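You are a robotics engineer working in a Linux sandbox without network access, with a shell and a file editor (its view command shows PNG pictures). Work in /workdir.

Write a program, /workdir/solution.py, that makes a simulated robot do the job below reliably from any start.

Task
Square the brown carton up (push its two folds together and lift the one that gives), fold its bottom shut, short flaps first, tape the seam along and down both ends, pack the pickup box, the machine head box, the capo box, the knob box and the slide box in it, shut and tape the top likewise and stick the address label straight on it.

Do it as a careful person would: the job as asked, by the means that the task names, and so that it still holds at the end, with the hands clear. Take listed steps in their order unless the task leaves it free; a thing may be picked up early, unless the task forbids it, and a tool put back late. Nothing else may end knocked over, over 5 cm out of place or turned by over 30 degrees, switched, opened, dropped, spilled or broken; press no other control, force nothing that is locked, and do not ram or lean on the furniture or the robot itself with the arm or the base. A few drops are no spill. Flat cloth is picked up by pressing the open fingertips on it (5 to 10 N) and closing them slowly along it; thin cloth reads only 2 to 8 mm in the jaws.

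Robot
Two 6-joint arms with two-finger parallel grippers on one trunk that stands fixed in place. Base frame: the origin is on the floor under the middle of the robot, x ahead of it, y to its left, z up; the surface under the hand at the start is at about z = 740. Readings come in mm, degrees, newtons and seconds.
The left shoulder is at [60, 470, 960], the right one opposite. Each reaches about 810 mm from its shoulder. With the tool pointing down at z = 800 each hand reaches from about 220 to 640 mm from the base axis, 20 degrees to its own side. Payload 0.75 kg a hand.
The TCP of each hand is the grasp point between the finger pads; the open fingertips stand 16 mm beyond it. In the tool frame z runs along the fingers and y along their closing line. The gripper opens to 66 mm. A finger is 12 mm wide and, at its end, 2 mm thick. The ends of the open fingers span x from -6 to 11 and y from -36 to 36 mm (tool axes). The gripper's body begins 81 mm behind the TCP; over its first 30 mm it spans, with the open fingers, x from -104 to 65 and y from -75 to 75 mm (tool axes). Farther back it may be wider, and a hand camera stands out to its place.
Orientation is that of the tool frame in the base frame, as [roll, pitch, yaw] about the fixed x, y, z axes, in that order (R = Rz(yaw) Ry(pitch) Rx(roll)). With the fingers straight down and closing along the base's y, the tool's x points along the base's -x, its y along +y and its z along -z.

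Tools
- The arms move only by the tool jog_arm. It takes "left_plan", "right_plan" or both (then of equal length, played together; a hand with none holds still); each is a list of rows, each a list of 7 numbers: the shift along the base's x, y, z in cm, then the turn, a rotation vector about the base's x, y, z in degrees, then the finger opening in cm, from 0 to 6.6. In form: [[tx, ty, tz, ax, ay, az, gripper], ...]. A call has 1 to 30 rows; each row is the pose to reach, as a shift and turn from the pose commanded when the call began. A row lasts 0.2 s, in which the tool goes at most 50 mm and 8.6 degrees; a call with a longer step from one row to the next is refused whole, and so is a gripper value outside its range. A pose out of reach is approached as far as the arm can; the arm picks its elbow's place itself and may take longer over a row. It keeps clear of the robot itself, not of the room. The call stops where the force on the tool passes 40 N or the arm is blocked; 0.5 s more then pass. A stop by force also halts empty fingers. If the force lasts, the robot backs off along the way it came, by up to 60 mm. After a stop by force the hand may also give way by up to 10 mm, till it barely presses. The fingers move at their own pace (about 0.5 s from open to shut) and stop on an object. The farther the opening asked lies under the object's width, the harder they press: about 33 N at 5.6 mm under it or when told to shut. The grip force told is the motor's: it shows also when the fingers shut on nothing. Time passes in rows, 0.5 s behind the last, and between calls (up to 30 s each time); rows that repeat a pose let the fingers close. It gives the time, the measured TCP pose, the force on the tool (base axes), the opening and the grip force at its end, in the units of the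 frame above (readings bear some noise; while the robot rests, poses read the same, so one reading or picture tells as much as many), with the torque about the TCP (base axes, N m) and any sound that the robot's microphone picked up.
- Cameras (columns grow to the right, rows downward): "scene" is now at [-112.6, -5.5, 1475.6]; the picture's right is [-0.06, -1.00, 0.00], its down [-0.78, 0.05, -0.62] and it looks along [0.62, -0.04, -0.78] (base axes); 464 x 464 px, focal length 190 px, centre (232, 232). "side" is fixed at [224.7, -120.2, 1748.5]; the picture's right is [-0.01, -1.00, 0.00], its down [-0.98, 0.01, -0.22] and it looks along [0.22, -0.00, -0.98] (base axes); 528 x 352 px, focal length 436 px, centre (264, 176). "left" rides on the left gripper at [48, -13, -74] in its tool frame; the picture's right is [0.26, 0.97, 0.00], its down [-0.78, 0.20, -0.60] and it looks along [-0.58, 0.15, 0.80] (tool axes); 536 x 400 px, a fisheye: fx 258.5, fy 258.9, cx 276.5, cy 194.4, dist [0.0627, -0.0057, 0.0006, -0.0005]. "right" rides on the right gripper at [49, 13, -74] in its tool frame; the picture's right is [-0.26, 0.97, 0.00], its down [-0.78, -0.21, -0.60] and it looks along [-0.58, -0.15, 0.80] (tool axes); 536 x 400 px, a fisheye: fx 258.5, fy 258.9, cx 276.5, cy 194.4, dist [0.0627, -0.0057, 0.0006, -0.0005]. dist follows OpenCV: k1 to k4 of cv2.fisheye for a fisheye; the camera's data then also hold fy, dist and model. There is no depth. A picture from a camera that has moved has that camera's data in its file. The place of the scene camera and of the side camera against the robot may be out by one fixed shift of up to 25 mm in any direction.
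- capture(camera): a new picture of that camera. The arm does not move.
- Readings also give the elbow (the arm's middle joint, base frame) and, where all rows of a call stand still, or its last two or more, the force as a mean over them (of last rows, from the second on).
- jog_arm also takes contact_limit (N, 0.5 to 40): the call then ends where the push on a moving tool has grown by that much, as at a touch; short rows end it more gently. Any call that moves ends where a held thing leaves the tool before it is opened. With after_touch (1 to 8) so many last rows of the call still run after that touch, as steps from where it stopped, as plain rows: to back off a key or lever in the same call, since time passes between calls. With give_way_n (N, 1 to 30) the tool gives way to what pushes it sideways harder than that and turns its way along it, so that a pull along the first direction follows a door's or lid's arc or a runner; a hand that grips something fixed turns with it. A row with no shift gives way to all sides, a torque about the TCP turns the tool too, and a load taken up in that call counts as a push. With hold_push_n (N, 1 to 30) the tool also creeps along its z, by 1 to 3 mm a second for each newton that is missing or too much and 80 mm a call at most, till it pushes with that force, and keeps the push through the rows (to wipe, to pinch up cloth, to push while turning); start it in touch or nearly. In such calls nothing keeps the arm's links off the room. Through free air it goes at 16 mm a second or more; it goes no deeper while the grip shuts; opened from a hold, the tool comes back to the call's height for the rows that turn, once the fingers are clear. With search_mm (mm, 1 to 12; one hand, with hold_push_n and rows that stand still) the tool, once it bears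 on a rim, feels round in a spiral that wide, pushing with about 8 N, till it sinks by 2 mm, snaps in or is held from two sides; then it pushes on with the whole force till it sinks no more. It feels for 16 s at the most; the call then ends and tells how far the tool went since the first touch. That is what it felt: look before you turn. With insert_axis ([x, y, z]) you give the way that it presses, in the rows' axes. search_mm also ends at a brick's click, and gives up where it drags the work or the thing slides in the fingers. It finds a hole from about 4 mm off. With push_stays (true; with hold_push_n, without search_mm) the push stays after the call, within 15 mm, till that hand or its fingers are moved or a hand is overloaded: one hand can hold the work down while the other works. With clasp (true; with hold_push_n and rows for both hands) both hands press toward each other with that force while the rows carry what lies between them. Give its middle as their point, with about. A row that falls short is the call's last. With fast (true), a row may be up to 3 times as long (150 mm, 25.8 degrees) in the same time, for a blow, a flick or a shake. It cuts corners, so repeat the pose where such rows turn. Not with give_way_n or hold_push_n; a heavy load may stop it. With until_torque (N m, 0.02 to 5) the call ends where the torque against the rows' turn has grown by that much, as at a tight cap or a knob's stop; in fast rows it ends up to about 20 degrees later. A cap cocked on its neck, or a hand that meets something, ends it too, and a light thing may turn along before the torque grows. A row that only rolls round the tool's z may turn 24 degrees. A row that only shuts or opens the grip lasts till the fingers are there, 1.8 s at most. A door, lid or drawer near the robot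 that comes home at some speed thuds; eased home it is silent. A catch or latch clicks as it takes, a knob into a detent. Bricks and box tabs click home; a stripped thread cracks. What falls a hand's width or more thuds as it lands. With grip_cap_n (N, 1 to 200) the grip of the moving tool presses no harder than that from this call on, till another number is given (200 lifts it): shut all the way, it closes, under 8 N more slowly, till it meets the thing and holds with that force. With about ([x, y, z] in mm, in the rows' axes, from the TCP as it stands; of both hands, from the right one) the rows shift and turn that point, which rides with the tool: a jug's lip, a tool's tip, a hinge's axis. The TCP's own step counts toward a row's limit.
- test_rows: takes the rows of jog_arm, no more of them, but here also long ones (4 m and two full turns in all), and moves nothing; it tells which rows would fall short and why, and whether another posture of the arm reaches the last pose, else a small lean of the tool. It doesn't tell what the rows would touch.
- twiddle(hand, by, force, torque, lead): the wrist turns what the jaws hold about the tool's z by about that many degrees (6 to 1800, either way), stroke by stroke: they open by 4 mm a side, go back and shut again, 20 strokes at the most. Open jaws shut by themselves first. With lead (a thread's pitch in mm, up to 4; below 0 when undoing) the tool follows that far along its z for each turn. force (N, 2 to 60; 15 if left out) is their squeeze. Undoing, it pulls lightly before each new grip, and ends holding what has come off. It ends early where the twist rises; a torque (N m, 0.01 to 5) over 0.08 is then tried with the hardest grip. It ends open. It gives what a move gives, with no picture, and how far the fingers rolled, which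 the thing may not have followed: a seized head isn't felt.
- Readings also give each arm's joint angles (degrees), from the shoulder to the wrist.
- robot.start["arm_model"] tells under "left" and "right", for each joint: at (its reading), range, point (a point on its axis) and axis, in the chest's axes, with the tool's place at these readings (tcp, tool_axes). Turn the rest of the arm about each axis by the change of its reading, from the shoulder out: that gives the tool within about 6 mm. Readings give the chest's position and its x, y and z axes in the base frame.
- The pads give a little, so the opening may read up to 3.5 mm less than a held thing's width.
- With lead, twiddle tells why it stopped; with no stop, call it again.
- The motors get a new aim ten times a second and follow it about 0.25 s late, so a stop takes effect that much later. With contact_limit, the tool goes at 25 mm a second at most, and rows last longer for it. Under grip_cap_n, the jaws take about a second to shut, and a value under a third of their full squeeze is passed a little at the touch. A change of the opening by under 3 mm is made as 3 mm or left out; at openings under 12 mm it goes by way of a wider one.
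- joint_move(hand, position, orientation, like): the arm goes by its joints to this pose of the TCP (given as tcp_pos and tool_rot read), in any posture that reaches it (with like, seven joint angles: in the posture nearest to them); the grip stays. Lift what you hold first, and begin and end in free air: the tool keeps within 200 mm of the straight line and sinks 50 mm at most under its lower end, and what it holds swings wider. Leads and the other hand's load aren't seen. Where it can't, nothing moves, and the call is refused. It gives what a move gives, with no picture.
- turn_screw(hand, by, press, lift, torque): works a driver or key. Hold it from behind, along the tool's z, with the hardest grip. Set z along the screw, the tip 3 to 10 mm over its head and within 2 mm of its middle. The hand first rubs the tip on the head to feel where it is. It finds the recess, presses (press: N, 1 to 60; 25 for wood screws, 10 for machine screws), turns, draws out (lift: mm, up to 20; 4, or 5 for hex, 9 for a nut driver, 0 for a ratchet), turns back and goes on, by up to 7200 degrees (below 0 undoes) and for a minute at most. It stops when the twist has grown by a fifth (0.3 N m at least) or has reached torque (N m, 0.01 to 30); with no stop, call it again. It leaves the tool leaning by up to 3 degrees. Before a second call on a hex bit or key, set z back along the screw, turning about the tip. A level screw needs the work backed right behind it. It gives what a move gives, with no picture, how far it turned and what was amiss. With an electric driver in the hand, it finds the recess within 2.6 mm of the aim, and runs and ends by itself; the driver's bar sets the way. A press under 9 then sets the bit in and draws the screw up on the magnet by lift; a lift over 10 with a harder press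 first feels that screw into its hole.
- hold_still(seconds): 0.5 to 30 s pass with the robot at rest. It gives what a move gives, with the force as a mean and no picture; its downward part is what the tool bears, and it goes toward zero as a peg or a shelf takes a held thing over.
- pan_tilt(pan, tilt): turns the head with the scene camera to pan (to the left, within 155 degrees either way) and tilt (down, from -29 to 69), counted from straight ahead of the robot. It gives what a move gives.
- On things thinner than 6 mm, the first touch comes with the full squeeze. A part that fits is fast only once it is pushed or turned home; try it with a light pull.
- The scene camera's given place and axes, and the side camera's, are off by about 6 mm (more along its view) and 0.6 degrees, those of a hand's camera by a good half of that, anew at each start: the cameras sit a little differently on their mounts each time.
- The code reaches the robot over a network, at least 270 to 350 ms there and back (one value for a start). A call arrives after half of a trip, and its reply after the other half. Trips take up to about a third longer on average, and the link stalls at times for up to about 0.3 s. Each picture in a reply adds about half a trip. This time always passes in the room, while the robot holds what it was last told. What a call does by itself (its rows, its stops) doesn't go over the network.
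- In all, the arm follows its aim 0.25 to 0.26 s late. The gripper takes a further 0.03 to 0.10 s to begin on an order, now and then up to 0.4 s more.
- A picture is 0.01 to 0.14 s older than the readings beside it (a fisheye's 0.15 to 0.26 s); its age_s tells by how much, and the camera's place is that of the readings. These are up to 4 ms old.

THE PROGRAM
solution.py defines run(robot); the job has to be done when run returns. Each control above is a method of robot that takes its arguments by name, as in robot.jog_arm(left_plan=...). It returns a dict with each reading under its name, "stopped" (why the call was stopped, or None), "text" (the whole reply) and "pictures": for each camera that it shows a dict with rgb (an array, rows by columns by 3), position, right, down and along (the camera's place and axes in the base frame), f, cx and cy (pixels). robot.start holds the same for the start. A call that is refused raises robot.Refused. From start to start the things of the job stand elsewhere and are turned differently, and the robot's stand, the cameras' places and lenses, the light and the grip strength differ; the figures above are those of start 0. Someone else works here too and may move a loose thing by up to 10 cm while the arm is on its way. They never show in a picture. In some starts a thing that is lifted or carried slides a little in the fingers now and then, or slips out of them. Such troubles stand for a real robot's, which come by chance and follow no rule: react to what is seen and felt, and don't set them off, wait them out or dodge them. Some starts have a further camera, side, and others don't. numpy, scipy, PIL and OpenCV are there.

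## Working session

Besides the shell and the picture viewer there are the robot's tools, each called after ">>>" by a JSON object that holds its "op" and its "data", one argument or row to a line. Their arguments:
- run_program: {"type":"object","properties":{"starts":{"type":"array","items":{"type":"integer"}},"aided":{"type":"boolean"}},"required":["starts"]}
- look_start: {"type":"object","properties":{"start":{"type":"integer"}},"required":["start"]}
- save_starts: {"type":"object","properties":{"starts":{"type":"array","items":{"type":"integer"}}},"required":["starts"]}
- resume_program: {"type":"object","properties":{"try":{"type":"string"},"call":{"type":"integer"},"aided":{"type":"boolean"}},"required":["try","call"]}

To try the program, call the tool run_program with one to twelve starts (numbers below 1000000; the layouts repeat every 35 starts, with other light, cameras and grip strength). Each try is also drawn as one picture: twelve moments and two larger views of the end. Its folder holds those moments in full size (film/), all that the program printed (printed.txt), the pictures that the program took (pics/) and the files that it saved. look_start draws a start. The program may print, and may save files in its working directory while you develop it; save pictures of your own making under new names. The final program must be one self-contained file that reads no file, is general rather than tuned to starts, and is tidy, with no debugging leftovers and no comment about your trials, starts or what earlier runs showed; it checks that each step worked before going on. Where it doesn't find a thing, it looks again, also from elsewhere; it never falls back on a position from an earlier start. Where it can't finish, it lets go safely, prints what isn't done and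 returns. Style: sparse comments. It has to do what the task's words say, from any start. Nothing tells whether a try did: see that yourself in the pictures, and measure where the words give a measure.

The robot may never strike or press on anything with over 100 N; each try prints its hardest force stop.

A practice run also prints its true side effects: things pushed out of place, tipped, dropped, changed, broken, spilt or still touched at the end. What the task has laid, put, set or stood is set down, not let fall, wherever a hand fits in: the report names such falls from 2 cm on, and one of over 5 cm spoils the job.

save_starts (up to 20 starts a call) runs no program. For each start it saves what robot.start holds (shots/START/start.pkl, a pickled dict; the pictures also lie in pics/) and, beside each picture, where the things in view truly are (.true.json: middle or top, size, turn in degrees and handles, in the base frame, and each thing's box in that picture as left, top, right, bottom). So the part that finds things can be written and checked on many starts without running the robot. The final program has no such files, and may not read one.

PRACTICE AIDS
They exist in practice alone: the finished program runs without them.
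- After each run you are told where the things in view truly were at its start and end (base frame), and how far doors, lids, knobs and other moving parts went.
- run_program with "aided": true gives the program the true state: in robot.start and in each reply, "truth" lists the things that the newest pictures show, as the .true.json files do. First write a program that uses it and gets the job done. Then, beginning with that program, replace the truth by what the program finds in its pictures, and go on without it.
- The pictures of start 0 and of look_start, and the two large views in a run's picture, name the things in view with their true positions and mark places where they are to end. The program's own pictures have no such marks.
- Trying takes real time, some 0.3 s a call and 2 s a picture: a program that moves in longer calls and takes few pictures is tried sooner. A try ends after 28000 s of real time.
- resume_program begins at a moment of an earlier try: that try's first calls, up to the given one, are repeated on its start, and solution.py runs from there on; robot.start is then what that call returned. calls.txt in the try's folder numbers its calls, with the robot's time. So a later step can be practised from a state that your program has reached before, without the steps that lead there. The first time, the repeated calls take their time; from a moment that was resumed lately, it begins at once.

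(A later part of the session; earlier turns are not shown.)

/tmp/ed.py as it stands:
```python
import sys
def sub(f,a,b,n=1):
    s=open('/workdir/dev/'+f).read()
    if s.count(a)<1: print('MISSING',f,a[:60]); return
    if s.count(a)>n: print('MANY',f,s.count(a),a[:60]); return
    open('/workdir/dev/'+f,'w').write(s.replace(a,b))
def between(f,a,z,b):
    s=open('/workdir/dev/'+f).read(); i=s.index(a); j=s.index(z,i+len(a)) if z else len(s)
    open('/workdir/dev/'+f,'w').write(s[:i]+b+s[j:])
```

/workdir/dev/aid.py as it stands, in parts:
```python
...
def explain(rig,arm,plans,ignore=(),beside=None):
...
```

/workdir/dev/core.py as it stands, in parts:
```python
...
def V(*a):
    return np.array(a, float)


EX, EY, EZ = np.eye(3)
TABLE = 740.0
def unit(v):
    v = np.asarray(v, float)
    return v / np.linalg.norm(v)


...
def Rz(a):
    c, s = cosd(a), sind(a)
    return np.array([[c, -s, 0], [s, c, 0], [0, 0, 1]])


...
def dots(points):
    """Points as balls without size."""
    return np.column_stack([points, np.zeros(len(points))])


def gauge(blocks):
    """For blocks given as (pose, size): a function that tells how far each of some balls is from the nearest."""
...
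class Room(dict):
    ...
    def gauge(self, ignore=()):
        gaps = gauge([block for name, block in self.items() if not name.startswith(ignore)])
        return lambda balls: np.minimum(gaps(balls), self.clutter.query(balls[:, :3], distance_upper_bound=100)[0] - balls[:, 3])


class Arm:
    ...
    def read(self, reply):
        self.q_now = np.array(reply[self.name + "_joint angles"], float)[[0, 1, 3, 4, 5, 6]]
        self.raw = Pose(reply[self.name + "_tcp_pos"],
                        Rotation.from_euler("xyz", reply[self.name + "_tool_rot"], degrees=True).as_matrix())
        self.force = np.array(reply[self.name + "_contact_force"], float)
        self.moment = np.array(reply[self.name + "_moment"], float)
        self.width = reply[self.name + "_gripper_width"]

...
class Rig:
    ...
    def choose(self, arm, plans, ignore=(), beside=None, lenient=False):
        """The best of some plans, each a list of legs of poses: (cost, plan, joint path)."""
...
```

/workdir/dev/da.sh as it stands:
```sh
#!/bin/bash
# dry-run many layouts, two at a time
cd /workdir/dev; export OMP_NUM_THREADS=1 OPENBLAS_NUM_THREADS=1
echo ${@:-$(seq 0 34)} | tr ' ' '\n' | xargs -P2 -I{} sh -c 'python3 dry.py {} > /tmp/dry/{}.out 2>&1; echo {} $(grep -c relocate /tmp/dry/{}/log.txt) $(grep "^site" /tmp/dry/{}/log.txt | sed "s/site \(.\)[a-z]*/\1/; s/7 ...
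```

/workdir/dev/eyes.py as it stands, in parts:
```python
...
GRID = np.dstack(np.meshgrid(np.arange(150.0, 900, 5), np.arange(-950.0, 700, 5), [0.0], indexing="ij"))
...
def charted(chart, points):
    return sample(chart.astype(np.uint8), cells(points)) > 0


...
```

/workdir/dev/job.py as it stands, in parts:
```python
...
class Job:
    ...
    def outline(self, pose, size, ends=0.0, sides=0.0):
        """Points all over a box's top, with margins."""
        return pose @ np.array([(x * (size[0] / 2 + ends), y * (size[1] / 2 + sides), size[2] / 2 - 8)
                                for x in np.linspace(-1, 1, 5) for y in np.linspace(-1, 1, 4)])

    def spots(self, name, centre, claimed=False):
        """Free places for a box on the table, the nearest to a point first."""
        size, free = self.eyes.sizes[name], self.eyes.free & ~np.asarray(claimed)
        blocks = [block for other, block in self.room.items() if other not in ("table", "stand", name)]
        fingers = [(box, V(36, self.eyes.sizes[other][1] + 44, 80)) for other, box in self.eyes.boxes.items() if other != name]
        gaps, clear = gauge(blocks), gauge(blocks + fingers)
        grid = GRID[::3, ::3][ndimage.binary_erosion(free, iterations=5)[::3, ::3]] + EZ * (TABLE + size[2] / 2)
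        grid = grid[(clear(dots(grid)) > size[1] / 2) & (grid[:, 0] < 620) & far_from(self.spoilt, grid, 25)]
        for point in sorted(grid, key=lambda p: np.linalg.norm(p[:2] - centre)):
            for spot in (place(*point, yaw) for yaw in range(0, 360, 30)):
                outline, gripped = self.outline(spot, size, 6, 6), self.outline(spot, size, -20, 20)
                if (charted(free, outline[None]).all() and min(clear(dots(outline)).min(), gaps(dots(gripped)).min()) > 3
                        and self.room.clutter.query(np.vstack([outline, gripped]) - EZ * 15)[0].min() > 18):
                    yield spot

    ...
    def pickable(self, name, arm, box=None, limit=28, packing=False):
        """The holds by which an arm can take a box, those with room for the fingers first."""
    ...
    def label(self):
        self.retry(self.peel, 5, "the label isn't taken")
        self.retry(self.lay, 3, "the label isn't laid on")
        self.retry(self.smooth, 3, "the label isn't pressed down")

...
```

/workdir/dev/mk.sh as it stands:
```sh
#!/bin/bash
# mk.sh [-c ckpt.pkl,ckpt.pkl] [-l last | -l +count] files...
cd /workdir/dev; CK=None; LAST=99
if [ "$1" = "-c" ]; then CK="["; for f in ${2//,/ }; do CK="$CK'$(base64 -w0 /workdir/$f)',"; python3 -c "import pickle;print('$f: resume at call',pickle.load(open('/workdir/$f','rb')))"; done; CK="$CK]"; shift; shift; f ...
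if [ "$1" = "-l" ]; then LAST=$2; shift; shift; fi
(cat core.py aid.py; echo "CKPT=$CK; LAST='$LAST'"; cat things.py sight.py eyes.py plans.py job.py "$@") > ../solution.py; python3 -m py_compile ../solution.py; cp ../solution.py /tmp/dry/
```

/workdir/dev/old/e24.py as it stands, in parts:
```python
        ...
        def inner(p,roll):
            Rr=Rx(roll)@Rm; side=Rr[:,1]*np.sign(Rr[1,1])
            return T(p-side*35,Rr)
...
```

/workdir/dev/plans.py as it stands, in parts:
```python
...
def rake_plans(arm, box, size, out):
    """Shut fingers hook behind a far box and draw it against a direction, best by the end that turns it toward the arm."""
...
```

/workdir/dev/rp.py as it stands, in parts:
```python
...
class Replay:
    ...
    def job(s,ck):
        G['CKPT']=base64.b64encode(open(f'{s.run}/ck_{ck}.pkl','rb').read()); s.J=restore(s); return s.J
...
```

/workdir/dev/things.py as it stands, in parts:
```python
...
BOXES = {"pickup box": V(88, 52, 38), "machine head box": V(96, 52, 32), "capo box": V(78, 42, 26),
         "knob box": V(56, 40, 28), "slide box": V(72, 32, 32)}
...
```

```bash
cd /workdir/dev; cat > /tmp/e3.py <<'E'
exec(open('/tmp/ed.py').read())
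sub('job.py','''        grid = GRID[::3, ::3][ndimage.binary_erosion(free, iterations=5)[::3, ::3]] + EZ * (TABLE + size[2] / 2)
''','''        inner = ndimage.binary_erosion(free, iterations=5) & ndimage.binary_erosion(self.eyes.top, iterations=8)
        grid = GRID[::3, ::3][inner[::3, ::3]] + EZ * (TABLE + size[2] / 2)
''')
E
python3 /tmp/e3.py; sh mk.sh stub.py; export OMP_NUM_THREADS=1 OPENBLAS_NUM_THREADS=1; (python3 /tmp/t_ho.py 0 > /tmp/o0 2>&1 & python3 /tmp/t_ho.py 1 > /tmp/o1 2>&1; wait); cat /tmp/o0 /tmp/o1 | grep -E "edge 2[6-9]|NONE"
cat > /tmp/t_rake.py <<'E'
exec(open('/workdir/dev/rp.py').read())
import time
np.set_printoptions(precision=0,suppress=True,linewidth=200)
for r,name in (('098_start33','slide box'),('098_start32','slide box'),('098_start28','slide box'),('098_start31','slide box'),('098_start18','capo box')):
    R=Replay(r); J=R.job(1); rig=J.rig; box=J.eyes.boxes[name]; size=J.eyes.sizes[name]; ignore=('table',name)
    print(r,box.p,round(box.yaw),'feeder',J.eyes.label.p[:2],'pickable',[any(J.pickable(name,a)) for a in rig.arms])
    for shoved,swerve,arm in product(((),BOXES),(0,30,-30,55,-55),rig.arms):
        out=Rz(swerve)@unit((box.p-arm.shoulder)*V(1,1,0)); ahead=J.outline(box-out*55,size)
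        if J.room.gauge((*ignore,*shoved))(dots(ahead)).min()<0 or not charted(J.eyes.top,ahead[None]-EX*25).all(): continue
        t=time.time(); P=rake_plans(arm,box,size,out); c,plan,_=rig.choose(arm,P,ignore)
        if not shoved or plan: print('  ',len(shoved),swerve,arm.name,round(c,1),plan and [i for i,p in enumerate(P) if p is plan],len(P),'' if plan else explain(rig,arm,P,ignore)[:60],f'{time.time()-t:.1f}s')
        if plan and shoved: break
E
python3 /tmp/t_rake.py
```

```text
1 edge 275.0 feeder [600.  78.] 0:[315.  25.]0 0:[315.  25.]90 0:[315.  40.]0 12:[330.  55.]0
7 edge 275.0 feeder [600.  90.] 0:[315.  25.]0 0:[315.  25.]90 0:[315.  40.]0 12:[330.  55.]0
10 edge 275.0 feeder [594.  40.] 0:[315.  25.]0 0:[315.  25.]90 12:[315.  55.]0 12:[330.  55.]0
5 edge 275.0 feeder [565.  22.] 0:[315.  25.]0 0:[315.  25.]90 0:[315.  40.]0 12:[330.  55.]0
9 edge 275.0 feeder [602.  35.] 0:[315.  25.]0 0:[315.  25.]90 0:[315.  40.]0 12:[330.  55.]0
11 edge 280.0 feeder [581. 171.] 0:[330.  25.]0 1:[330.  25.]120 0:[330.  40.]0 6:[330.  55.]0
15 edge 270.0 feeder [566. 118.] 1:[315.  10.]120 2:[315.  25.]0 2:[315.  40.]0 0:[315.  40.]0
28 edge 285.0 feeder [464.  73.] 0:[330.  25.]0 4:[330.  40.]0 0:[330.  40.]0 6:[330.  55.]0
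33 edge 270.0 feeder [626. 211.] 1:[315.  10.]120 2:[315.  25.]0 18:[315.  55.]0 16:[315.  55.]0
098_start33 [598.  92. 756.] 87 feeder [626. 211.] pickable [False, False]
   0 0 right inf None 96 far 0.1s
   0 30 right inf None 24 far 0.0s
   0 -30 right inf None 72 far 0.1s
   0 55 left 19.9 [3] 72  0.2s
   0 55 right inf None 24 far 0.0s
   5 0 left 27.7 [27] 96  0.3s
098_start32 [588.  51. 756.] 90 feeder [517. 169.] pickable [False, False]
   0 0 right inf None 96 follow3/13 limits far 0.1s
   0 30 left 50.4 [27] 72  0.2s
   0 30 right inf None 24 far 0.0s
   0 -30 right inf None 72 follow4/13 follow2/13 limits far 0.1s
   0 55 left 42.6 [1] 72  0.2s
   0 55 right inf None 24 far 0.0s
   0 -55 right inf None 72 q1-8 follow5/13 follow4/13 follow3/13 limits far 0.1s
   5 30 left 50.4 [27] 72  0.2s
098_start28 [658. 104. 756.] 38 feeder [464.  73.] pickable [False, False]
   0 0 left inf None 72 feeder-7 feeder-10 feeder-11 feeder-15 feeder-16 feeder-17 j 0.3s
   0 0 right inf None 24 far 0.0s
   0 30 left inf None 96 q1-7 q1-8 feeder-8 feeder-10 feeder-14 feeder-16 feeder-17 f 0.4s
   0 30 right inf None 96 far 0.1s
   0 -30 left inf None 72 q1-5 feeder-6 q1-7 q1-8 feeder-8 feeder-9 feeder-10 feeder-1 0.3s
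   0 -30 right inf None 24 far 0.0s
   0 55 left inf None 24 q1-5 q1-8 feeder-9 feeder-10 feeder-12 feeder-13 feeder-16 f 0.1s
   0 55 right inf None 72 far 0.1s
   0 -55 left 39.7 [30] 96  0.2s
   0 -55 right inf None 96 far 0.1s
   5 -55 left 39.7 [30] 96  0.2s
098_start31 [ 643. -149.  756.] 87 feeder [578. -25.] pickable [False, False]
   0 0 right 15.1 [14] 96  0.3s
   0 30 left inf None 72 far 0.1s
   0 30 right 15.5 [3] 24  0.1s
   0 -30 right 8.0 [14] 72  0.2s
   0 55 left inf None 72 far 0.1s
   0 55 right 12.7 [3] 24  0.1s
   5 0 right 15.1 [14] 96  0.3s
098_start18 [562.  -3. 753.] -4 feeder [517.  98.] pickable [False, False]
   0 0 right 37.6 [11] 96  0.2s
   0 30 left inf None 24 feeder-38 feeder-39 follow9/13 follow5/13 follow4/13 follow3 0.1s
   0 30 right inf None 72 feeder-5 q1-5 feeder-6 feeder-7 q1-8 feeder-8 feeder-9 feede 0.6s
   0 55 right inf None 72 q1-5 feeder-6 q1-6 q1-7 feeder-8 feeder-9 feeder-10 feeder-1 0.7s
   0 -55 right 24.1 [4] 24  0.1s
   5 0 right 37.6 [11] 96  0.2s
```

```bash
cd /workdir/dev; sh mk.sh stub.py; timeout 560 bash da.sh 28 33 32 4 2>&1 | cut -c1-200; sh mk.sh stub.py
```

```text
33 10 s 16 [ 378 -182 ] -52 83 l 17 [ 452 -170 ] -66 74 f 36 [430 20 ] -104 23 dry ok, clock 1375
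28 6 s 16 [ 378 -182 ] -52 64 l 31 [ 452 -170 ] -66 48 f 66 [ 350 -235 ] -104 28 dry ok, clock 1305
32 9 s 15 [ 378 -182 ] -52 168 l 14 [ 452 -170 ] -66 147 f 30 [410 -70 ] -88 54 dry ok, clock 1372
4 10 s 15 [ 378 -182 ] -52 180 l 10 [ 452 -170 ] -66 135 f 32 [450 -85 ] -88 32 dry ok, clock 1343
```

>>> {"op": "run_program", "data": {
  "starts": [28,30,31,32,33,11,21,34],
  "aided": true
}}

```text
start 28: the program ran to its end; ended at 1961 s after 1029 calls; force stops 0; side effects: none; picture: runs/099_start28/film.png
truly, at the start (base frame, mm): brown carton middle [399.0, -170.0, 742.0], turned -81.0 degrees; pickup box middle [347.0, 134.0, 759.0], turned 39.0 degrees; brown carton inside top [355.0, -177.0, 823.0], turned -81.0 degrees; machine head box middle [494.0, 226.0, 756.0], turned 94.0 degrees; capo box middle [368.0, 36.0, 753.0], turned 9.0 degrees; knob box middle [410.0, 293.0, 754.0], turned -79.0 degrees; slide box middle [653.0, 108.0, 756.0], turned -142.0 degrees; address label middle [458.0, 78.0, 815.0], turned -90.0 degrees; brown carton left bottom flap middle [307.0, -144.0, 748.0], turned to 0.0 degrees (shut 90.0, open 0.0); brown carton left wall middle [393.0, -130.0, 748.0], turned to 2.0 degrees (shut 90.0, open 0.0); label feeder middle [484.0, 78.0, 777.0], turned -90.0 degrees; brown carton front bottom flap middle [309.0, -184.0, 742.0], turned to 0.0 degrees (shut 90.0, open 0.0); brown carton left top flap middle [479.0, -117.0, 748.0], turned to 0.0 degrees (shut 90.0, open 0.0); brown carton front top flap middle [489.0, -156.0, 742.0], turned to 0.0 degrees (shut 90.0, open 0.0); brown carton back bottom flap middle [334.0, -342.0, 751.0], turned to 0.0 degrees (shut 90.0, open 0.0); brown carton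 back wall middle [424.0, -328.0, 751.0], turned to 178.0 degrees (shut 90.0, open 0.0)
truly, at the end (base frame, mm): brown carton middle [442.0, -109.0, 792.0], turned -55.0 degrees; address label middle [345.0, -186.0, 846.0], turned -143.0 degrees; label feeder middle [485.0, 77.0, 777.0], turned -90.0 degrees; brown carton left top flap middle [331.0, -91.0, 839.0], turned to 89.9 degrees (shut 90.0, open 0.0); brown carton left wall middle [306.0, -58.0, 792.0], turned to 87.9 degrees (shut 90.0, open 0.0); brown carton right top flap middle [422.0, -225.0, 839.0], turned to 89.9 degrees (shut 90.0, open 0.0); brown carton front top flap middle [408.0, -132.0, 843.0], turned to 90.1 degrees (shut 90.0, open 0.0); red tape gun middle [485.0, -580.0, 769.0], turned 15.0 degrees; brown carton back top flap middle [344.0, -184.0, 843.0], turned to 90.1 degrees (shut 90.0, open 0.0); brown carton right wall middle [446.0, -258.0, 792.0], turned to 87.9 degrees (shut 90.0, open 0.0); brown carton back wall middle [311.0, -207.0, 792.0], turned to 92.1 degrees (shut 90.0, open 0.0)
truly, parts that move: brown carton left bottom flap turns from 90 (shut) to 0 (open) degrees: 0 at the start, 0 to 93.3 on the way, 89.7 at the end; brown carton left wall turns from 90 (shut) to 0 (open) degrees: 2 at the start, 2 to 91.9 on the way, 87.9 at the end; brown carton front bottom flap turns from 90 (shut) to 0 (open) degrees: 0 at the start, -4.2 to 90.4 on the way, 90 at the end; brown carton left top flap turns from 90 (shut) to 0 (open) degrees: 0 at the start, 0 to 93.6 on the way, 89.9 at the end; brown carton front top flap turns from 90 (shut) to 0 (open) degrees: 0 at the start, -37.9 to 90.3 on the way, 90.1 at the end; brown carton back bottom flap turns from 90 (shut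) to 0 (open) degrees: 0 at the start, -4.7 to 90.3 on the way, 90 at the end; brown carton back wall turns from 90 (shut) to 0 (open) degrees: 178 at the start, 88.1 to 178 on the way, 92.1 at the end; brown carton back top flap turns from 90 (shut) to 0 (open) degrees: 0 at the start, -36.2 to 90.3 on the way, 90.1 at the end

start 30: the program ran to its end; ended at 1945 s after 1054 calls; force stops 0; side effects: none; picture: runs/099_start30/film.png
truly, at the start (base frame, mm): brown carton middle [372.0, -224.0, 742.0], turned -88.0 degrees; pickup box middle [305.0, 80.0, 759.0], turned -86.0 degrees; brown carton inside top [328.0, -225.0, 823.0], turned -88.0 degrees; machine head box middle [314.0, 172.0, 756.0], turned -175.0 degrees; capo box middle [300.0, -32.0, 753.0], turned 129.0 degrees; knob box middle [492.0, 216.0, 754.0], turned 65.0 degrees; slide box middle [548.0, -181.0, 756.0], turned -85.0 degrees; address label middle [446.0, 59.0, 815.0], turned -113.0 degrees; brown carton back top flap middle [470.0, -380.0, 751.0], turned to 0.0 degrees (shut 90.0, open 0.0); brown carton back wall middle [378.0, -384.0, 751.0], turned to 178.0 degrees (shut 90.0, open 0.0); brown carton front top flap middle [464.0, -220.0, 742.0], turned to 0.0 degrees (shut 90.0, open 0.0); brown carton left top flap middle [458.0, -180.0, 748.0], turned to 0.0 degrees (shut 90.0, open 0.0); brown carton back bottom flap middle [287.0, -387.0, 751.0], turned to 0.0 degrees (shut 90.0, open 0.0); brown carton left wall middle [371.0, -184.0, 748.0], turned to 2.0 degrees (shut 90.0, open 0.0); carton leaflet middle [740.0, -233.0, 873.0], turned -92.0 degrees; brown carton front bottom flap middle [281.0, -227.0, 742.0], turned to 0.0 degrees (shut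 90.0, open 0.0)
truly, at the end (base frame, mm): brown carton middle [427.0, -121.0, 792.0], turned -54.0 degrees; address label middle [332.0, -196.0, 845.0], turned -142.0 degrees; label feeder middle [470.0, 49.0, 777.0], turned -113.0 degrees; brown carton left top flap middle [316.0, -106.0, 839.0], turned to 89.9 degrees (shut 90.0, open 0.0); brown carton right top flap middle [410.0, -239.0, 839.0], turned to 89.9 degrees (shut 90.0, open 0.0); brown carton left wall middle [291.0, -74.0, 792.0], turned to 87.6 degrees (shut 90.0, open 0.0); brown carton front top flap middle [394.0, -145.0, 843.0], turned to 90.0 degrees (shut 90.0, open 0.0); brown carton right wall middle [435.0, -271.0, 792.0], turned to 87.6 degrees (shut 90.0, open 0.0); brown carton back top flap middle [332.0, -199.0, 843.0], turned to 90.2 degrees (shut 90.0, open 0.0); brown carton back wall middle [299.0, -223.0, 792.0], turned to 92.4 degrees (shut 90.0, open 0.0); red tape gun middle [547.0, -631.0, 769.0], turned 11.0 degrees
truly, parts that move: brown carton back top flap turns from 90 (shut) to 0 (open) degrees: 0 at the start, -35.2 to 90.3 on the way, 90.2 at the end; brown carton back wall turns from 90 (shut) to 0 (open) degrees: 178 at the start, 88.2 to 178 on the way, 92.4 at the end; brown carton front top flap turns from 90 (shut) to 0 (open) degrees: 0 at the start, -40.3 to 90.3 on the way, 90 at the end; brown carton left top flap turns from 90 (shut) to 0 (open) degrees: 0 at the start, 0 to 93.6 on the way, 89.9 at the end; brown carton back bottom flap turns from 90 (shut) to 0 (open) degrees: 0 at the start, -3.9 to 90.3 on the way, 90 at the end; brown carton left wall turns from 90 (shut) to 0 (open) degrees: 2 at the start, 2 to 91.8 on the way, 87.6 at the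 end; brown carton front bottom flap turns from 90 (shut) to 0 (open) degrees: 0 at the start, -3.3 to 90.3 on the way, 90 at the end; brown carton right wall turns from 90 (shut) to 0 (open) degrees: 2 at the start, 2 to 91.8 on the way, 87.6 at the end
trying again: stopped in row 14 (right hand): the held thing left the tool; the commanded pose is now the measured one
trying again: stopped in row 5 (left hand): the held thing left the tool; the commanded pose is now the measured one
trying again: the capo box has slipped out

start 31: the program ran to its end; ended at 1998 s after 1055 calls; force stops 0; side effects: none; picture: runs/099_start31/film.png
truly, at the start (base frame, mm): pickup box middle [314.0, 103.0, 759.0], turned -41.0 degrees; brown carton inside top [477.0, -313.0, 823.0], turned -102.0 degrees; machine head box middle [438.0, -15.0, 756.0], turned 100.0 degrees; capo box middle [336.0, -45.0, 753.0], turned -26.0 degrees; knob box middle [347.0, -156.0, 754.0], turned -135.0 degrees; slide box middle [643.0, -151.0, 756.0], turned -94.0 degrees; address label middle [578.0, -27.0, 815.0], turned -71.0 degrees; brown carton back bottom flap middle [398.0, -460.0, 751.0], turned to 0.0 degrees (shut 90.0, open 0.0); brown carton front bottom flap middle [431.0, -304.0, 742.0], turned to 0.0 degrees (shut 90.0, open 0.0); brown carton left bottom flap middle [443.0, -265.0, 748.0], turned to 0.0 degrees (shut 90.0, open 0.0); brown carton back wall middle [488.0, -479.0, 751.0], turned to 178.0 degrees (shut 90.0, open 0.0); brown carton right bottom flap middle [394.0, -500.0, 745.0], turned to -0.0 degrees (shut 90.0, open 0.0); brown carton left wall middle [529.0, -283.0, 748.0], turned to 2.0 degrees (shut 90.0, open 0.0); brown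 carton back top flap middle [577.0, -498.0, 751.0], turned to 0.0 degrees (shut 90.0, open 0.0); brown carton front top flap middle [610.0, -341.0, 742.0], turned to 0.0 degrees (shut 90.0, open 0.0); brown carton left top flap middle [614.0, -301.0, 748.0], turned to 0.0 degrees (shut 90.0, open 0.0)
truly, at the end (base frame, mm): brown carton middle [457.0, -171.0, 792.0], turned -54.0 degrees; address label middle [352.0, -248.0, 845.0], turned -144.0 degrees; brown carton right top flap middle [439.0, -288.0, 839.0], turned to 89.8 degrees (shut 90.0, open 0.0); brown carton back top flap middle [361.0, -248.0, 843.0], turned to 90.1 degrees (shut 90.0, open 0.0); brown carton right wall middle [464.0, -320.0, 792.0], turned to 87.6 degrees (shut 90.0, open 0.0); brown carton back wall middle [329.0, -272.0, 792.0], turned to 92.4 degrees (shut 90.0, open 0.0); brown carton left top flap middle [346.0, -155.0, 839.0], turned to 89.8 degrees (shut 90.0, open 0.0); brown carton front top flap middle [424.0, -195.0, 843.0], turned to 90.1 degrees (shut 90.0, open 0.0); brown carton left wall middle [321.0, -123.0, 792.0], turned to 87.6 degrees (shut 90.0, open 0.0); red tape gun middle [423.0, -685.0, 769.0], turned 8.0 degrees; label feeder middle [602.0, -18.0, 777.0], turned -71.0 degrees
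truly, parts that move: brown carton back bottom flap turns from 90 (shut) to 0 (open) degrees: 0 at the start, -4.9 to 90.3 on the way, 90 at the end; brown carton front bottom flap turns from 90 (shut) to 0 (open) degrees: 0 at the start, -3.2 to 90.3 on the way, 90 at the end; brown carton left bottom flap turns from 90 (shut) to 0 (open) degrees: 0 at the start, 0 to 94.3 on the way, 89.7 at the end; brown carton back wall turns from 90 (shut) to 0 (open) degrees: 178 at the start, 89 to 178 on the way, 92.4 at the end; brown carton right bottom flap turns from 90 (shut) to 0 (open) degrees: -0 at the start, -0 to 90.4 on the way, 89.7 at the end; brown carton left wall turns from 90 (shut) to 0 (open) degrees: 2 at the start, 2 to 91 on the way, 87.6 at the end; brown carton back top flap turns from 90 (shut) to 0 (open) degrees: 0 at the start, -41.7 to 90.3 on the way, 90.1 at the end; brown carton front top flap turns from 90 (shut) to 0 (open) degrees: 0 at the start, -31.7 to 90.3 on the way, 90.1 at the end

start 32: the program ran to its end; ended at 2051 s after 1089 calls; force stops 0; side effects: none; picture: runs/099_start32/film.png
truly, at the start (base frame, mm): pickup box middle [394.0, 148.0, 759.0], turned 89.0 degrees; brown carton inside top [440.0, -144.0, 823.0], turned -98.0 degrees; machine head box middle [418.0, 266.0, 756.0], turned 164.0 degrees; capo box middle [289.0, 74.0, 753.0], turned 115.0 degrees; knob box middle [419.0, 43.0, 754.0], turned -63.0 degrees; slide box middle [592.0, 52.0, 756.0], turned -91.0 degrees; address label middle [520.0, 170.0, 815.0], turned -90.0 degrees; brown carton front bottom flap middle [394.0, -137.0, 742.0], turned to 0.0 degrees (shut 90.0, open 0.0); brown carton left bottom flap middle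 [404.0, -98.0, 748.0], turned to 0.0 degrees (shut 90.0, open 0.0); brown carton back bottom flap middle [371.0, -296.0, 751.0], turned to 0.0 degrees (shut 90.0, open 0.0); brown carton left wall middle [490.0, -111.0, 748.0], turned to 2.0 degrees (shut 90.0, open 0.0); brown carton back wall middle [461.0, -309.0, 751.0], turned to 178.0 degrees (shut 90.0, open 0.0); brown carton front top flap middle [575.0, -164.0, 742.0], turned to 0.0 degrees (shut 90.0, open 0.0); brown carton left top flap middle [577.0, -124.0, 748.0], turned to 0.0 degrees (shut 90.0, open 0.0); label feeder middle [546.0, 170.0, 777.0], turned -90.0 degrees; brown carton back top flap middle [552.0, -322.0, 751.0], turned to 0.0 degrees (shut 90.0, open 0.0)
truly, at the end (base frame, mm): brown carton middle [449.0, -119.0, 792.0], turned -54.0 degrees; address label middle [353.0, -194.0, 845.0], turned -144.0 degrees; brown carton left top flap middle [336.0, -102.0, 839.0], turned to 89.9 degrees (shut 90.0, open 0.0); label feeder middle [546.0, 170.0, 777.0], turned -90.0 degrees; brown carton left wall middle [312.0, -69.0, 792.0], turned to 89.8 degrees (shut 90.0, open 0.0); brown carton right top flap middle [430.0, -233.0, 839.0], turned to 89.9 degrees (shut 90.0, open 0.0); brown carton front top flap middle [416.0, -143.0, 843.0], turned to 90.1 degrees (shut 90.0, open 0.0); brown carton back top flap middle [350.0, -192.0, 843.0], turned to 90.2 degrees (shut 90.0, open 0.0); brown carton right wall middle [454.0, -266.0, 792.0], turned to 89.8 degrees (shut 90.0, open 0.0); red tape gun middle [510.0, -581.0, 769.0], turned -5.0 degrees; brown carton back wall middle [317.0, -216.0, 792.0], turned to 90.2 degrees (shut 90.0, open 0.0)
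truly, parts that move: brown carton front bottom flap turns from 90 (shut) to 0 (open) degrees: 0 at the start, -3.3 to 90.3 on the way, 90 at the end; brown carton left bottom flap turns from 90 (shut) to 0 (open) degrees: 0 at the start, 0 to 97.1 on the way, 89.7 at the end; brown carton back bottom flap turns from 90 (shut) to 0 (open) degrees: 0 at the start, -2 to 90.3 on the way, 90 at the end; brown carton left wall turns from 90 (shut) to 0 (open) degrees: 2 at the start, 2 to 91.4 on the way, 89.8 at the end; brown carton back wall turns from 90 (shut) to 0 (open) degrees: 178 at the start, 88.6 to 178 on the way, 90.2 at the end; brown carton front top flap turns from 90 (shut) to 0 (open) degrees: 0 at the start, -32.8 to 90.3 on the way, 90.1 at the end; brown carton left top flap turns from 90 (shut) to 0 (open) degrees: 0 at the start, 0 to 93.7 on the way, 89.9 at the end; brown carton back top flap turns from 90 (shut) to 0 (open) degrees: 0 at the start, -48.2 to 90.3 on the way, 90.2 at the end

start 33: the program ran to its end; ended at 1147 s after 572 calls; force stops 2, the hardest at 64 N; side effects: pc gun is still touched; picture: runs/099_start33/film.png
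truly, at the start (base frame, mm): brown carton middle [462.0, -90.0, 742.0], turned -89.0 degrees; pickup box middle [345.0, 211.0, 759.0], turned 19.0 degrees; brown carton inside top [418.0, -91.0, 823.0], turned -89.0 degrees; machine head box middle [479.0, 215.0, 756.0], turned 9.0 degrees; capo box middle [389.0, 91.0, 753.0], turned -53.0 degrees; knob box middle [513.0, 127.0, 754.0], turned -131.0 degrees; slide box middle [600.0, 93.0, 756.0], turned -94.0 degrees; address label middle [627.0, 212.0, 815.0], turned -79.0 degrees; brown carton left bottom flap middle [374.0, -52.0, 748.0], turned to 0.0 degrees (shut 90.0, open 0.0); brown carton front bottom flap middle [371.0, -93.0, 742.0], turned to 0.0 degrees (shut 90.0, open 0.0); brown carton back bottom flap middle [375.0, -252.0, 751.0], turned to 0.0 degrees (shut 90.0, open 0.0); brown carton left wall middle [461.0, -50.0, 748.0], turned to 2.0 degrees (shut 90.0, open 0.0); brown carton back wall middle [467.0, -250.0, 751.0], turned to 178.0 degrees (shut 90.0, open 0.0); brown carton left top flap middle [549.0, -48.0, 748.0], turned to 0.0 degrees (shut 90.0, open 0.0); brown carton front top flap middle [554.0, -88.0, 742.0], turned to 0.0 degrees (shut 90.0, open 0.0); brown carton back top flap middle [558.0, -248.0, 751.0], turned to 0.0 degrees (shut 90.0, open 0.0)
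truly, at the end (base frame, mm): brown carton middle [311.0, -228.0, 871.0], turned -61.0 degrees; pickup box middle [345.0, 211.0, 759.0], turned 19.0 degrees; brown carton inside top [382.0, -188.0, 916.0], turned -61.0 degrees; machine head box middle [361.0, 346.0, 756.0], turned 120.0 degrees; capo box middle [464.0, 327.0, 753.0], turned -60.0 degrees; knob box middle [407.0, 417.0, 754.0], turned -180.0 degrees; slide box middle [538.0, 296.0, 756.0], turned -150.0 degrees; address label middle [627.0, 212.0, 815.0], turned -79.0 degrees; red tape gun middle [311.0, -63.0, 1128.0], turned 45.0 degrees; brown carton left bottom flap middle [343.0, -121.0, 918.0], turned to 89.8 degrees (shut 90.0, open 0.0); brown carton front bottom flap middle [346.0, -209.0, 922.0], turned to 90.1 degrees (shut 90.0, open 0.0); brown carton back bottom flap middle [421.0, -174.0, 922.0], turned to 90.1 degrees (shut 90.0, open 0.0); brown carton left wall middle [324.0, -85.0, 871.0], turned to 87.6 degrees (shut 90.0, open 0.0); brown carton right bottom flap middle [425.0, -261.0, 918.0], turned to 89.8 degrees (shut 90.0, open 0.0); brown carton back wall middle [457.0, -154.0, 871.0], turned to 92.4 degrees (shut 90.0, open 0.0); brown carton left top flap middle [324.0, -85.0, 784.0], turned to 0.0 degrees (shut 90.0, open 0.0)
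truly, parts that move: brown carton left bottom flap turns from 90 (shut) to 0 (open) degrees: 0 at the start, 0 to 98.4 on the way, 89.8 at the end; brown carton front bottom flap turns from 90 (shut) to 0 (open) degrees: 0 at the start, -3.1 to 90.3 on the way, 90.1 at the end; brown carton back bottom flap turns from 90 (shut) to 0 (open) degrees: 0 at the start, -1.6 to 90.3 on the way, 90.1 at the end; brown carton left wall turns from 90 (shut) to 0 (open) degrees: 2 at the start, 2 to 92 on the way, 87.6 at the end; brown carton back wall turns from 90 (shut) to 0 (open) degrees: 178 at the start, 88 to 178 on the way, 92.4 at the end; brown carton left top flap turns from 90 (shut) to 0 (open) degrees: 0 at the start, 0 to 0 on the way, 0 at the end; brown carton front top flap turns from 90 (shut) to 0 (open) degrees: 0 at the start, 0 to 7.8 on the way, 1.6 at the end; brown carton back top flap turns from 90 (shut) to 0 (open) degrees: 0 at the start, 0 to 2.8 on the way, 1.7 at the end
trying again: stopped in row 3 (left hand): the force on the tool passed its limit at 45 N (the readings are from after the stop); the commanded pose is now the measured one
trying again: the right arm can't work at [ 421. -481.  773.]
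trying again: the right arm can't work at [ 421. -481.  773.]
trying again: the right arm can't work at [ 421. -481.  773.]
trying again: the right arm can't work at [ 421. -481.  773.]
TROUBLE 5 the tape gun isn't put back

start 11: the program ran to its end; ended at 2018 s after 1099 calls; force stops 1, the hardest at 44 N; side effects: none; picture: runs/099_start11/film.png
truly, at the start (base frame, mm): brown carton middle [397.0, -192.0, 742.0], turned -68.0 degrees; pickup box middle [425.0, 102.0, 759.0], turned -100.0 degrees; brown carton inside top [356.0, -208.0, 823.0], turned -68.0 degrees; machine head box middle [445.0, 238.0, 756.0], turned -155.0 degrees; capo box middle [347.0, 32.0, 753.0], turned -103.0 degrees; knob box middle [497.0, 52.0, 754.0], turned -84.0 degrees; slide box middle [627.0, -131.0, 756.0], turned 4.0 degrees; address label middle [578.0, 171.0, 815.0], turned -73.0 degrees; brown carton left wall middle [382.0, -155.0, 748.0], turned to 2.0 degrees (shut 90.0, open 0.0); brown carton back wall middle [456.0, -341.0, 751.0], turned to 178.0 degrees (shut 90.0, open 0.0); brown carton front top flap middle [482.0, -158.0, 742.0], turned to 0.0 degrees (shut 90.0, open 0.0); brown carton left top flap middle [463.0, -122.0, 748.0], turned to 0.0 degrees (shut 90.0, open 0.0); brown carton front bottom flap middle [312.0, -226.0, 742.0], turned to 0.0 degrees (shut 90.0, open 0.0); brown carton left bottom flap middle [301.0, -187.0, 748.0], turned to 0.0 degrees (shut 90.0, open 0.0); brown carton back top flap middle [541.0, -307.0, 751.0], turned to 0.0 degrees (shut 90.0, open 0.0); brown carton back bottom flap middle [371.0, -374.0, 751.0], turned to 0.0 degrees (shut 90.0, open 0.0)
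truly, at the end (base frame, mm): brown carton middle [422.0, -70.0, 792.0], turned -53.0 degrees; address label middle [324.0, -139.0, 845.0], turned -143.0 degrees; brown carton left top flap middle [311.0, -55.0, 839.0], turned to 89.9 degrees (shut 90.0, open 0.0); brown carton left wall middle [285.0, -24.0, 792.0], turned to 87.6 degrees (shut 90.0, open 0.0); brown carton front top flap middle [389.0, -94.0, 843.0], turned to 90.0 degrees (shut 90.0, open 0.0); brown carton back top flap middle [327.0, -148.0, 843.0], turned to 90.2 degrees (shut 90.0, open 0.0); red tape gun middle [514.0, -547.0, 769.0], turned 23.0 degrees; label feeder middle [603.0, 179.0, 777.0], turned -73.0 degrees; brown carton right top flap middle [405.0, -187.0, 839.0], turned to 89.9 degrees (shut 90.0, open 0.0); brown carton right wall middle [431.0, -219.0, 792.0], turned to 87.6 degrees (shut 90.0, open 0.0); brown carton back wall middle [295.0, -173.0, 792.0], turned to 92.4 degrees (shut 90.0, open 0.0)
truly, parts that move: brown carton left wall turns from 90 (shut) to 0 (open) degrees: 2 at the start, 2 to 91.3 on the way, 87.6 at the end; brown carton back wall turns from 90 (shut) to 0 (open) degrees: 178 at the start, 88.7 to 178 on the way, 92.4 at the end; brown carton front top flap turns from 90 (shut) to 0 (open) degrees: 0 at the start, -32.4 to 90.3 on the way, 90 at the end; brown carton left top flap turns from 90 (shut) to 0 (open) degrees: 0 at the start, 0 to 91.7 on the way, 89.9 at the end; brown carton front bottom flap turns from 90 (shut) to 0 (open) degrees: 0 at the start, -3.5 to 90.5 on the way, 90 at the end; brown carton left bottom flap turns from 90 (shut) to 0 (open) degrees: 0 at the start, 0 to 95.1 on the way, 89.7 at the end; brown carton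 back top flap turns from 90 (shut) to 0 (open) degrees: 0 at the start, -45.6 to 90.5 on the way, 90.2 at the end; brown carton back bottom flap turns from 90 (shut) to 0 (open) degrees: 0 at the start, -3.8 to 90.3 on the way, 90 at the end
trying again: the right arm finds no free way
trying again: the right arm finds no free way
trying again: stopped in row 16 (right hand): the held thing left the tool; the commanded pose is now the measured one
trying again: stopped in row 1 (right hand): the force on the tool passed its limit at 44 N (the readings are from after the stop); the commanded pose is now the measured one

start 21: the program ran to its end; ended at 861 s after 510 calls; force stops 3, the hardest at 40 N; side effects: none; picture: runs/099_start21/film.png
truly, at the start (base frame, mm): brown carton middle [349.0, -101.0, 742.0], turned -87.0 degrees; pickup box middle [286.0, 120.0, 759.0], turned -81.0 degrees; brown carton inside top [305.0, -103.0, 823.0], turned -87.0 degrees; machine head box middle [482.0, 318.0, 756.0], turned 170.0 degrees; capo box middle [396.0, 110.0, 753.0], turned -8.0 degrees; knob box middle [569.0, -86.0, 754.0], turned -155.0 degrees; slide box middle [375.0, 219.0, 756.0], turned 117.0 degrees; address label middle [576.0, 178.0, 815.0], turned -106.0 degrees; brown carton left wall middle [347.0, -61.0, 748.0], turned to 2.0 degrees (shut 90.0, open 0.0); brown carton left bottom flap middle [260.0, -65.0, 748.0], turned to 0.0 degrees (shut 90.0, open 0.0); brown carton left top flap middle [434.0, -56.0, 748.0], turned to 0.0 degrees (shut 90.0, open 0.0); brown carton front bottom flap middle [258.0, -106.0, 742.0], turned to 0.0 degrees (shut 90.0, open 0.0); brown carton front top flap middle [440.0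, -96.0, 742.0], turned to 0.0 degrees (shut 90.0, open 0.0); brown carton back wall middle [358.0, -260.0, 751.0], turned to 178.0 degrees (shut 90.0, open 0.0); brown carton back bottom flap middle [266.0, -265.0, 751.0], turned to 0.0 degrees (shut 90.0, open 0.0); brown carton back top flap middle [449.0, -256.0, 751.0], turned to 0.0 degrees (shut 90.0, open 0.0)
truly, at the end (base frame, mm): brown carton middle [309.0, -235.0, 871.0], turned -54.0 degrees; pickup box middle [503.0, 306.0, 759.0], turned -30.0 degrees; brown carton inside top [375.0, -187.0, 916.0], turned -54.0 degrees; machine head box middle [323.0, 294.0, 756.0], turned -150.0 degrees; capo box middle [338.0, 384.0, 753.0], turned -31.0 degrees; knob box middle [264.0, 354.0, 754.0], turned -151.0 degrees; slide box middle [413.0, 339.0, 756.0], turned 0.0 degrees; address label middle [576.0, 178.0, 815.0], turned -106.0 degrees; red tape gun middle [403.0, -636.0, 769.0], turned 54.0 degrees; brown carton left wall middle [306.0, -90.0, 871.0], turned to 87.6 degrees (shut 90.0, open 0.0); brown carton left bottom flap middle [328.0, -124.0, 919.0], turned to 88.8 degrees (shut 90.0, open 0.0); brown carton back bottom flap middle [422.0, -161.0, 951.0], turned to 45.5 degrees (shut 90.0, open 0.0); brown carton right wall middle [448.0, -288.0, 871.0], turned to 87.6 degrees (shut 90.0, open 0.0); brown carton right top flap middle [448.0, -288.0, 784.0], turned to 0.1 degrees (shut 90.0, open 0.0); brown carton back wall middle [445.0, -144.0, 871.0], turned to 92.4 degrees (shut 90.0, open 0.0); brown carton left top flap middle [306.0, -90.0, 784.0], turned to 0.0 degrees (shut 90.0, open 0.0)
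truly, parts that move: brown carton left wall turns from 90 (shut) to 0 (open) degrees: 2 at the start, 2 to 91.8 on the way, 87.6 at the end; brown carton left bottom flap turns from 90 (shut) to 0 (open) degrees: 0 at the start, 0 to 95.5 on the way, 88.8 at the end; brown carton left top flap turns from 90 (shut) to 0 (open) degrees: 0 at the start, 0 to 0 on the way, 0 at the end; brown carton front bottom flap turns from 90 (shut) to 0 (open) degrees: 0 at the start, -3.4 to 90.5 on the way, 52.9 at the end; brown carton front top flap turns from 90 (shut) to 0 (open) degrees: 0 at the start, 0 to 4.1 on the way, 1.4 at the end; brown carton back wall turns from 90 (shut) to 0 (open) degrees: 178 at the start, 88.2 to 178 on the way, 92.4 at the end; brown carton back bottom flap turns from 90 (shut) to 0 (open) degrees: 0 at the start, -5.4 to 90.3 on the way, 45.5 at the end; brown carton back top flap turns from 90 (shut) to 0 (open) degrees: 0 at the start, 0 to 4.5 on the way, 2.2 at the end
trying again: stopped in row 5 (left hand): the held thing left the tool; the commanded pose is now the measured one
trying again: the capo box has slipped out
trying again: stopped in row 5 (right hand): the force on the tool passed its limit at 40 N (the readings are from after the stop); the commanded pose is now the measured one
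trying again: stopped in row 30 (right hand): the held thing left the tool; the commanded pose is now the measured one
trying again: the right arm doesn't get where it is sent
trying again: the right arm doesn't get where it is sent
trying again: the right arm doesn't get where it is sent
trying again: the tape doesn't take
trying again: the right arm doesn't get where it is sent
trying again: the right arm doesn't get where it is sent
trying again: stopped in row 6 (right hand): the arm was blocked (forearm on something outside); the commanded pose is now the measured one
trying again: stopped in row 8 (right hand): the force on the tool passed its limit at 40 N (the readings are from after the stop); the commanded pose is now the measured one
TROUBLE 5 the tape gun isn't put back

start 34: the program ran to its end; ended at 2106 s after 1147 calls; force stops 2, the hardest at 46 N; side effects: none; picture: runs/099_start34/film.png
truly, at the start (base frame, mm): brown carton middle [360.0, -180.0, 742.0], turned -90.0 degrees; pickup box middle [421.0, 4.0, 759.0], turned 180.0 degrees; brown carton inside top [315.0, -180.0, 823.0], turned -90.0 degrees; machine head box middle [542.0, 6.0, 756.0], turned 168.0 degrees; capo box middle [365.0, 104.0, 753.0], turned -110.0 degrees; knob box middle [364.0, 224.0, 754.0], turned -41.0 degrees; slide box middle [536.0, -112.0, 756.0], turned -180.0 degrees; address label middle [470.0, 120.0, 815.0], turned -90.0 degrees; label feeder middle [496.0, 120.0, 777.0], turned -90.0 degrees; brown carton back wall middle [360.0, -340.0, 751.0], turned to 178.0 degrees (shut 90.0, open 0.0); brown carton back top flap middle [451.0, -340.0, 751.0], turned to 0.0 degrees (shut 90.0, open 0.0); brown carton front top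 flap middle [451.0, -180.0, 742.0], turned to 0.0 degrees (shut 90.0, open 0.0); brown carton left wall middle [360.0, -140.0, 748.0], turned to 2.0 degrees (shut 90.0, open 0.0); brown carton left top flap middle [447.0, -140.0, 748.0], turned to 0.0 degrees (shut 90.0, open 0.0); brown carton back bottom flap middle [269.0, -340.0, 751.0], turned to 0.0 degrees (shut 90.0, open 0.0); brown carton front bottom flap middle [269.0, -180.0, 742.0], turned to 0.0 degrees (shut 90.0, open 0.0)
truly, at the end (base frame, mm): brown carton middle [453.0, -102.0, 792.0], turned -52.0 degrees; address label middle [361.0, -179.0, 845.0], turned -141.0 degrees; label feeder middle [496.0, 120.0, 777.0], turned -90.0 degrees; brown carton left top flap middle [342.0, -90.0, 839.0], turned to 89.9 degrees (shut 90.0, open 0.0); red tape gun middle [390.0, -592.0, 769.0], turned 28.0 degrees; brown carton left wall middle [316.0, -59.0, 792.0], turned to 87.6 degrees (shut 90.0, open 0.0); brown carton front top flap middle [421.0, -127.0, 843.0], turned to 90.1 degrees (shut 90.0, open 0.0); brown carton right top flap middle [440.0, -220.0, 839.0], turned to 89.9 degrees (shut 90.0, open 0.0); brown carton back top flap middle [361.0, -183.0, 843.0], turned to 90.2 degrees (shut 90.0, open 0.0); brown carton right wall middle [466.0, -251.0, 792.0], turned to 87.6 degrees (shut 90.0, open 0.0); brown carton back wall middle [328.0, -208.0, 792.0], turned to 92.4 degrees (shut 90.0, open 0.0)
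truly, parts that move: brown carton back wall turns from 90 (shut) to 0 (open) degrees: 178 at the start, 88.4 to 178 on the way, 92.4 at the end; brown carton back top flap turns from 90 (shut) to 0 (open) degrees: 0 at the start, -47.1 to 90.5 on the way, 90.2 at the end; brown carton front top flap turns from 90 (shut) to 0 (open) degrees: 0 at the start, -29.9 to 90.3 on the way, 90.1 at the end; brown carton left wall turns from 90 (shut) to 0 (open) degrees: 2 at the start, 2 to 91.6 on the way, 87.6 at the end; brown carton left top flap turns from 90 (shut) to 0 (open) degrees: 0 at the start, 0 to 92 on the way, 89.9 at the end; brown carton back bottom flap turns from 90 (shut) to 0 (open) degrees: 0 at the start, -5 to 90.3 on the way, 90 at the end; brown carton front bottom flap turns from 90 (shut) to 0 (open) degrees: 0 at the start, -3.9 to 90.4 on the way, 90 at the end; brown carton left bottom flap turns from 90 (shut) to 0 (open) degrees: 0 at the start, 0 to 101.5 on the way, 89.7 at the end
trying again: stopped in row 2 (right hand): the force on the tool passed its limit at 42 N (the readings are from after the stop); the commanded pose is now the measured one
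trying again: a short flap has sprung up
trying again: a long flap isn't down
```

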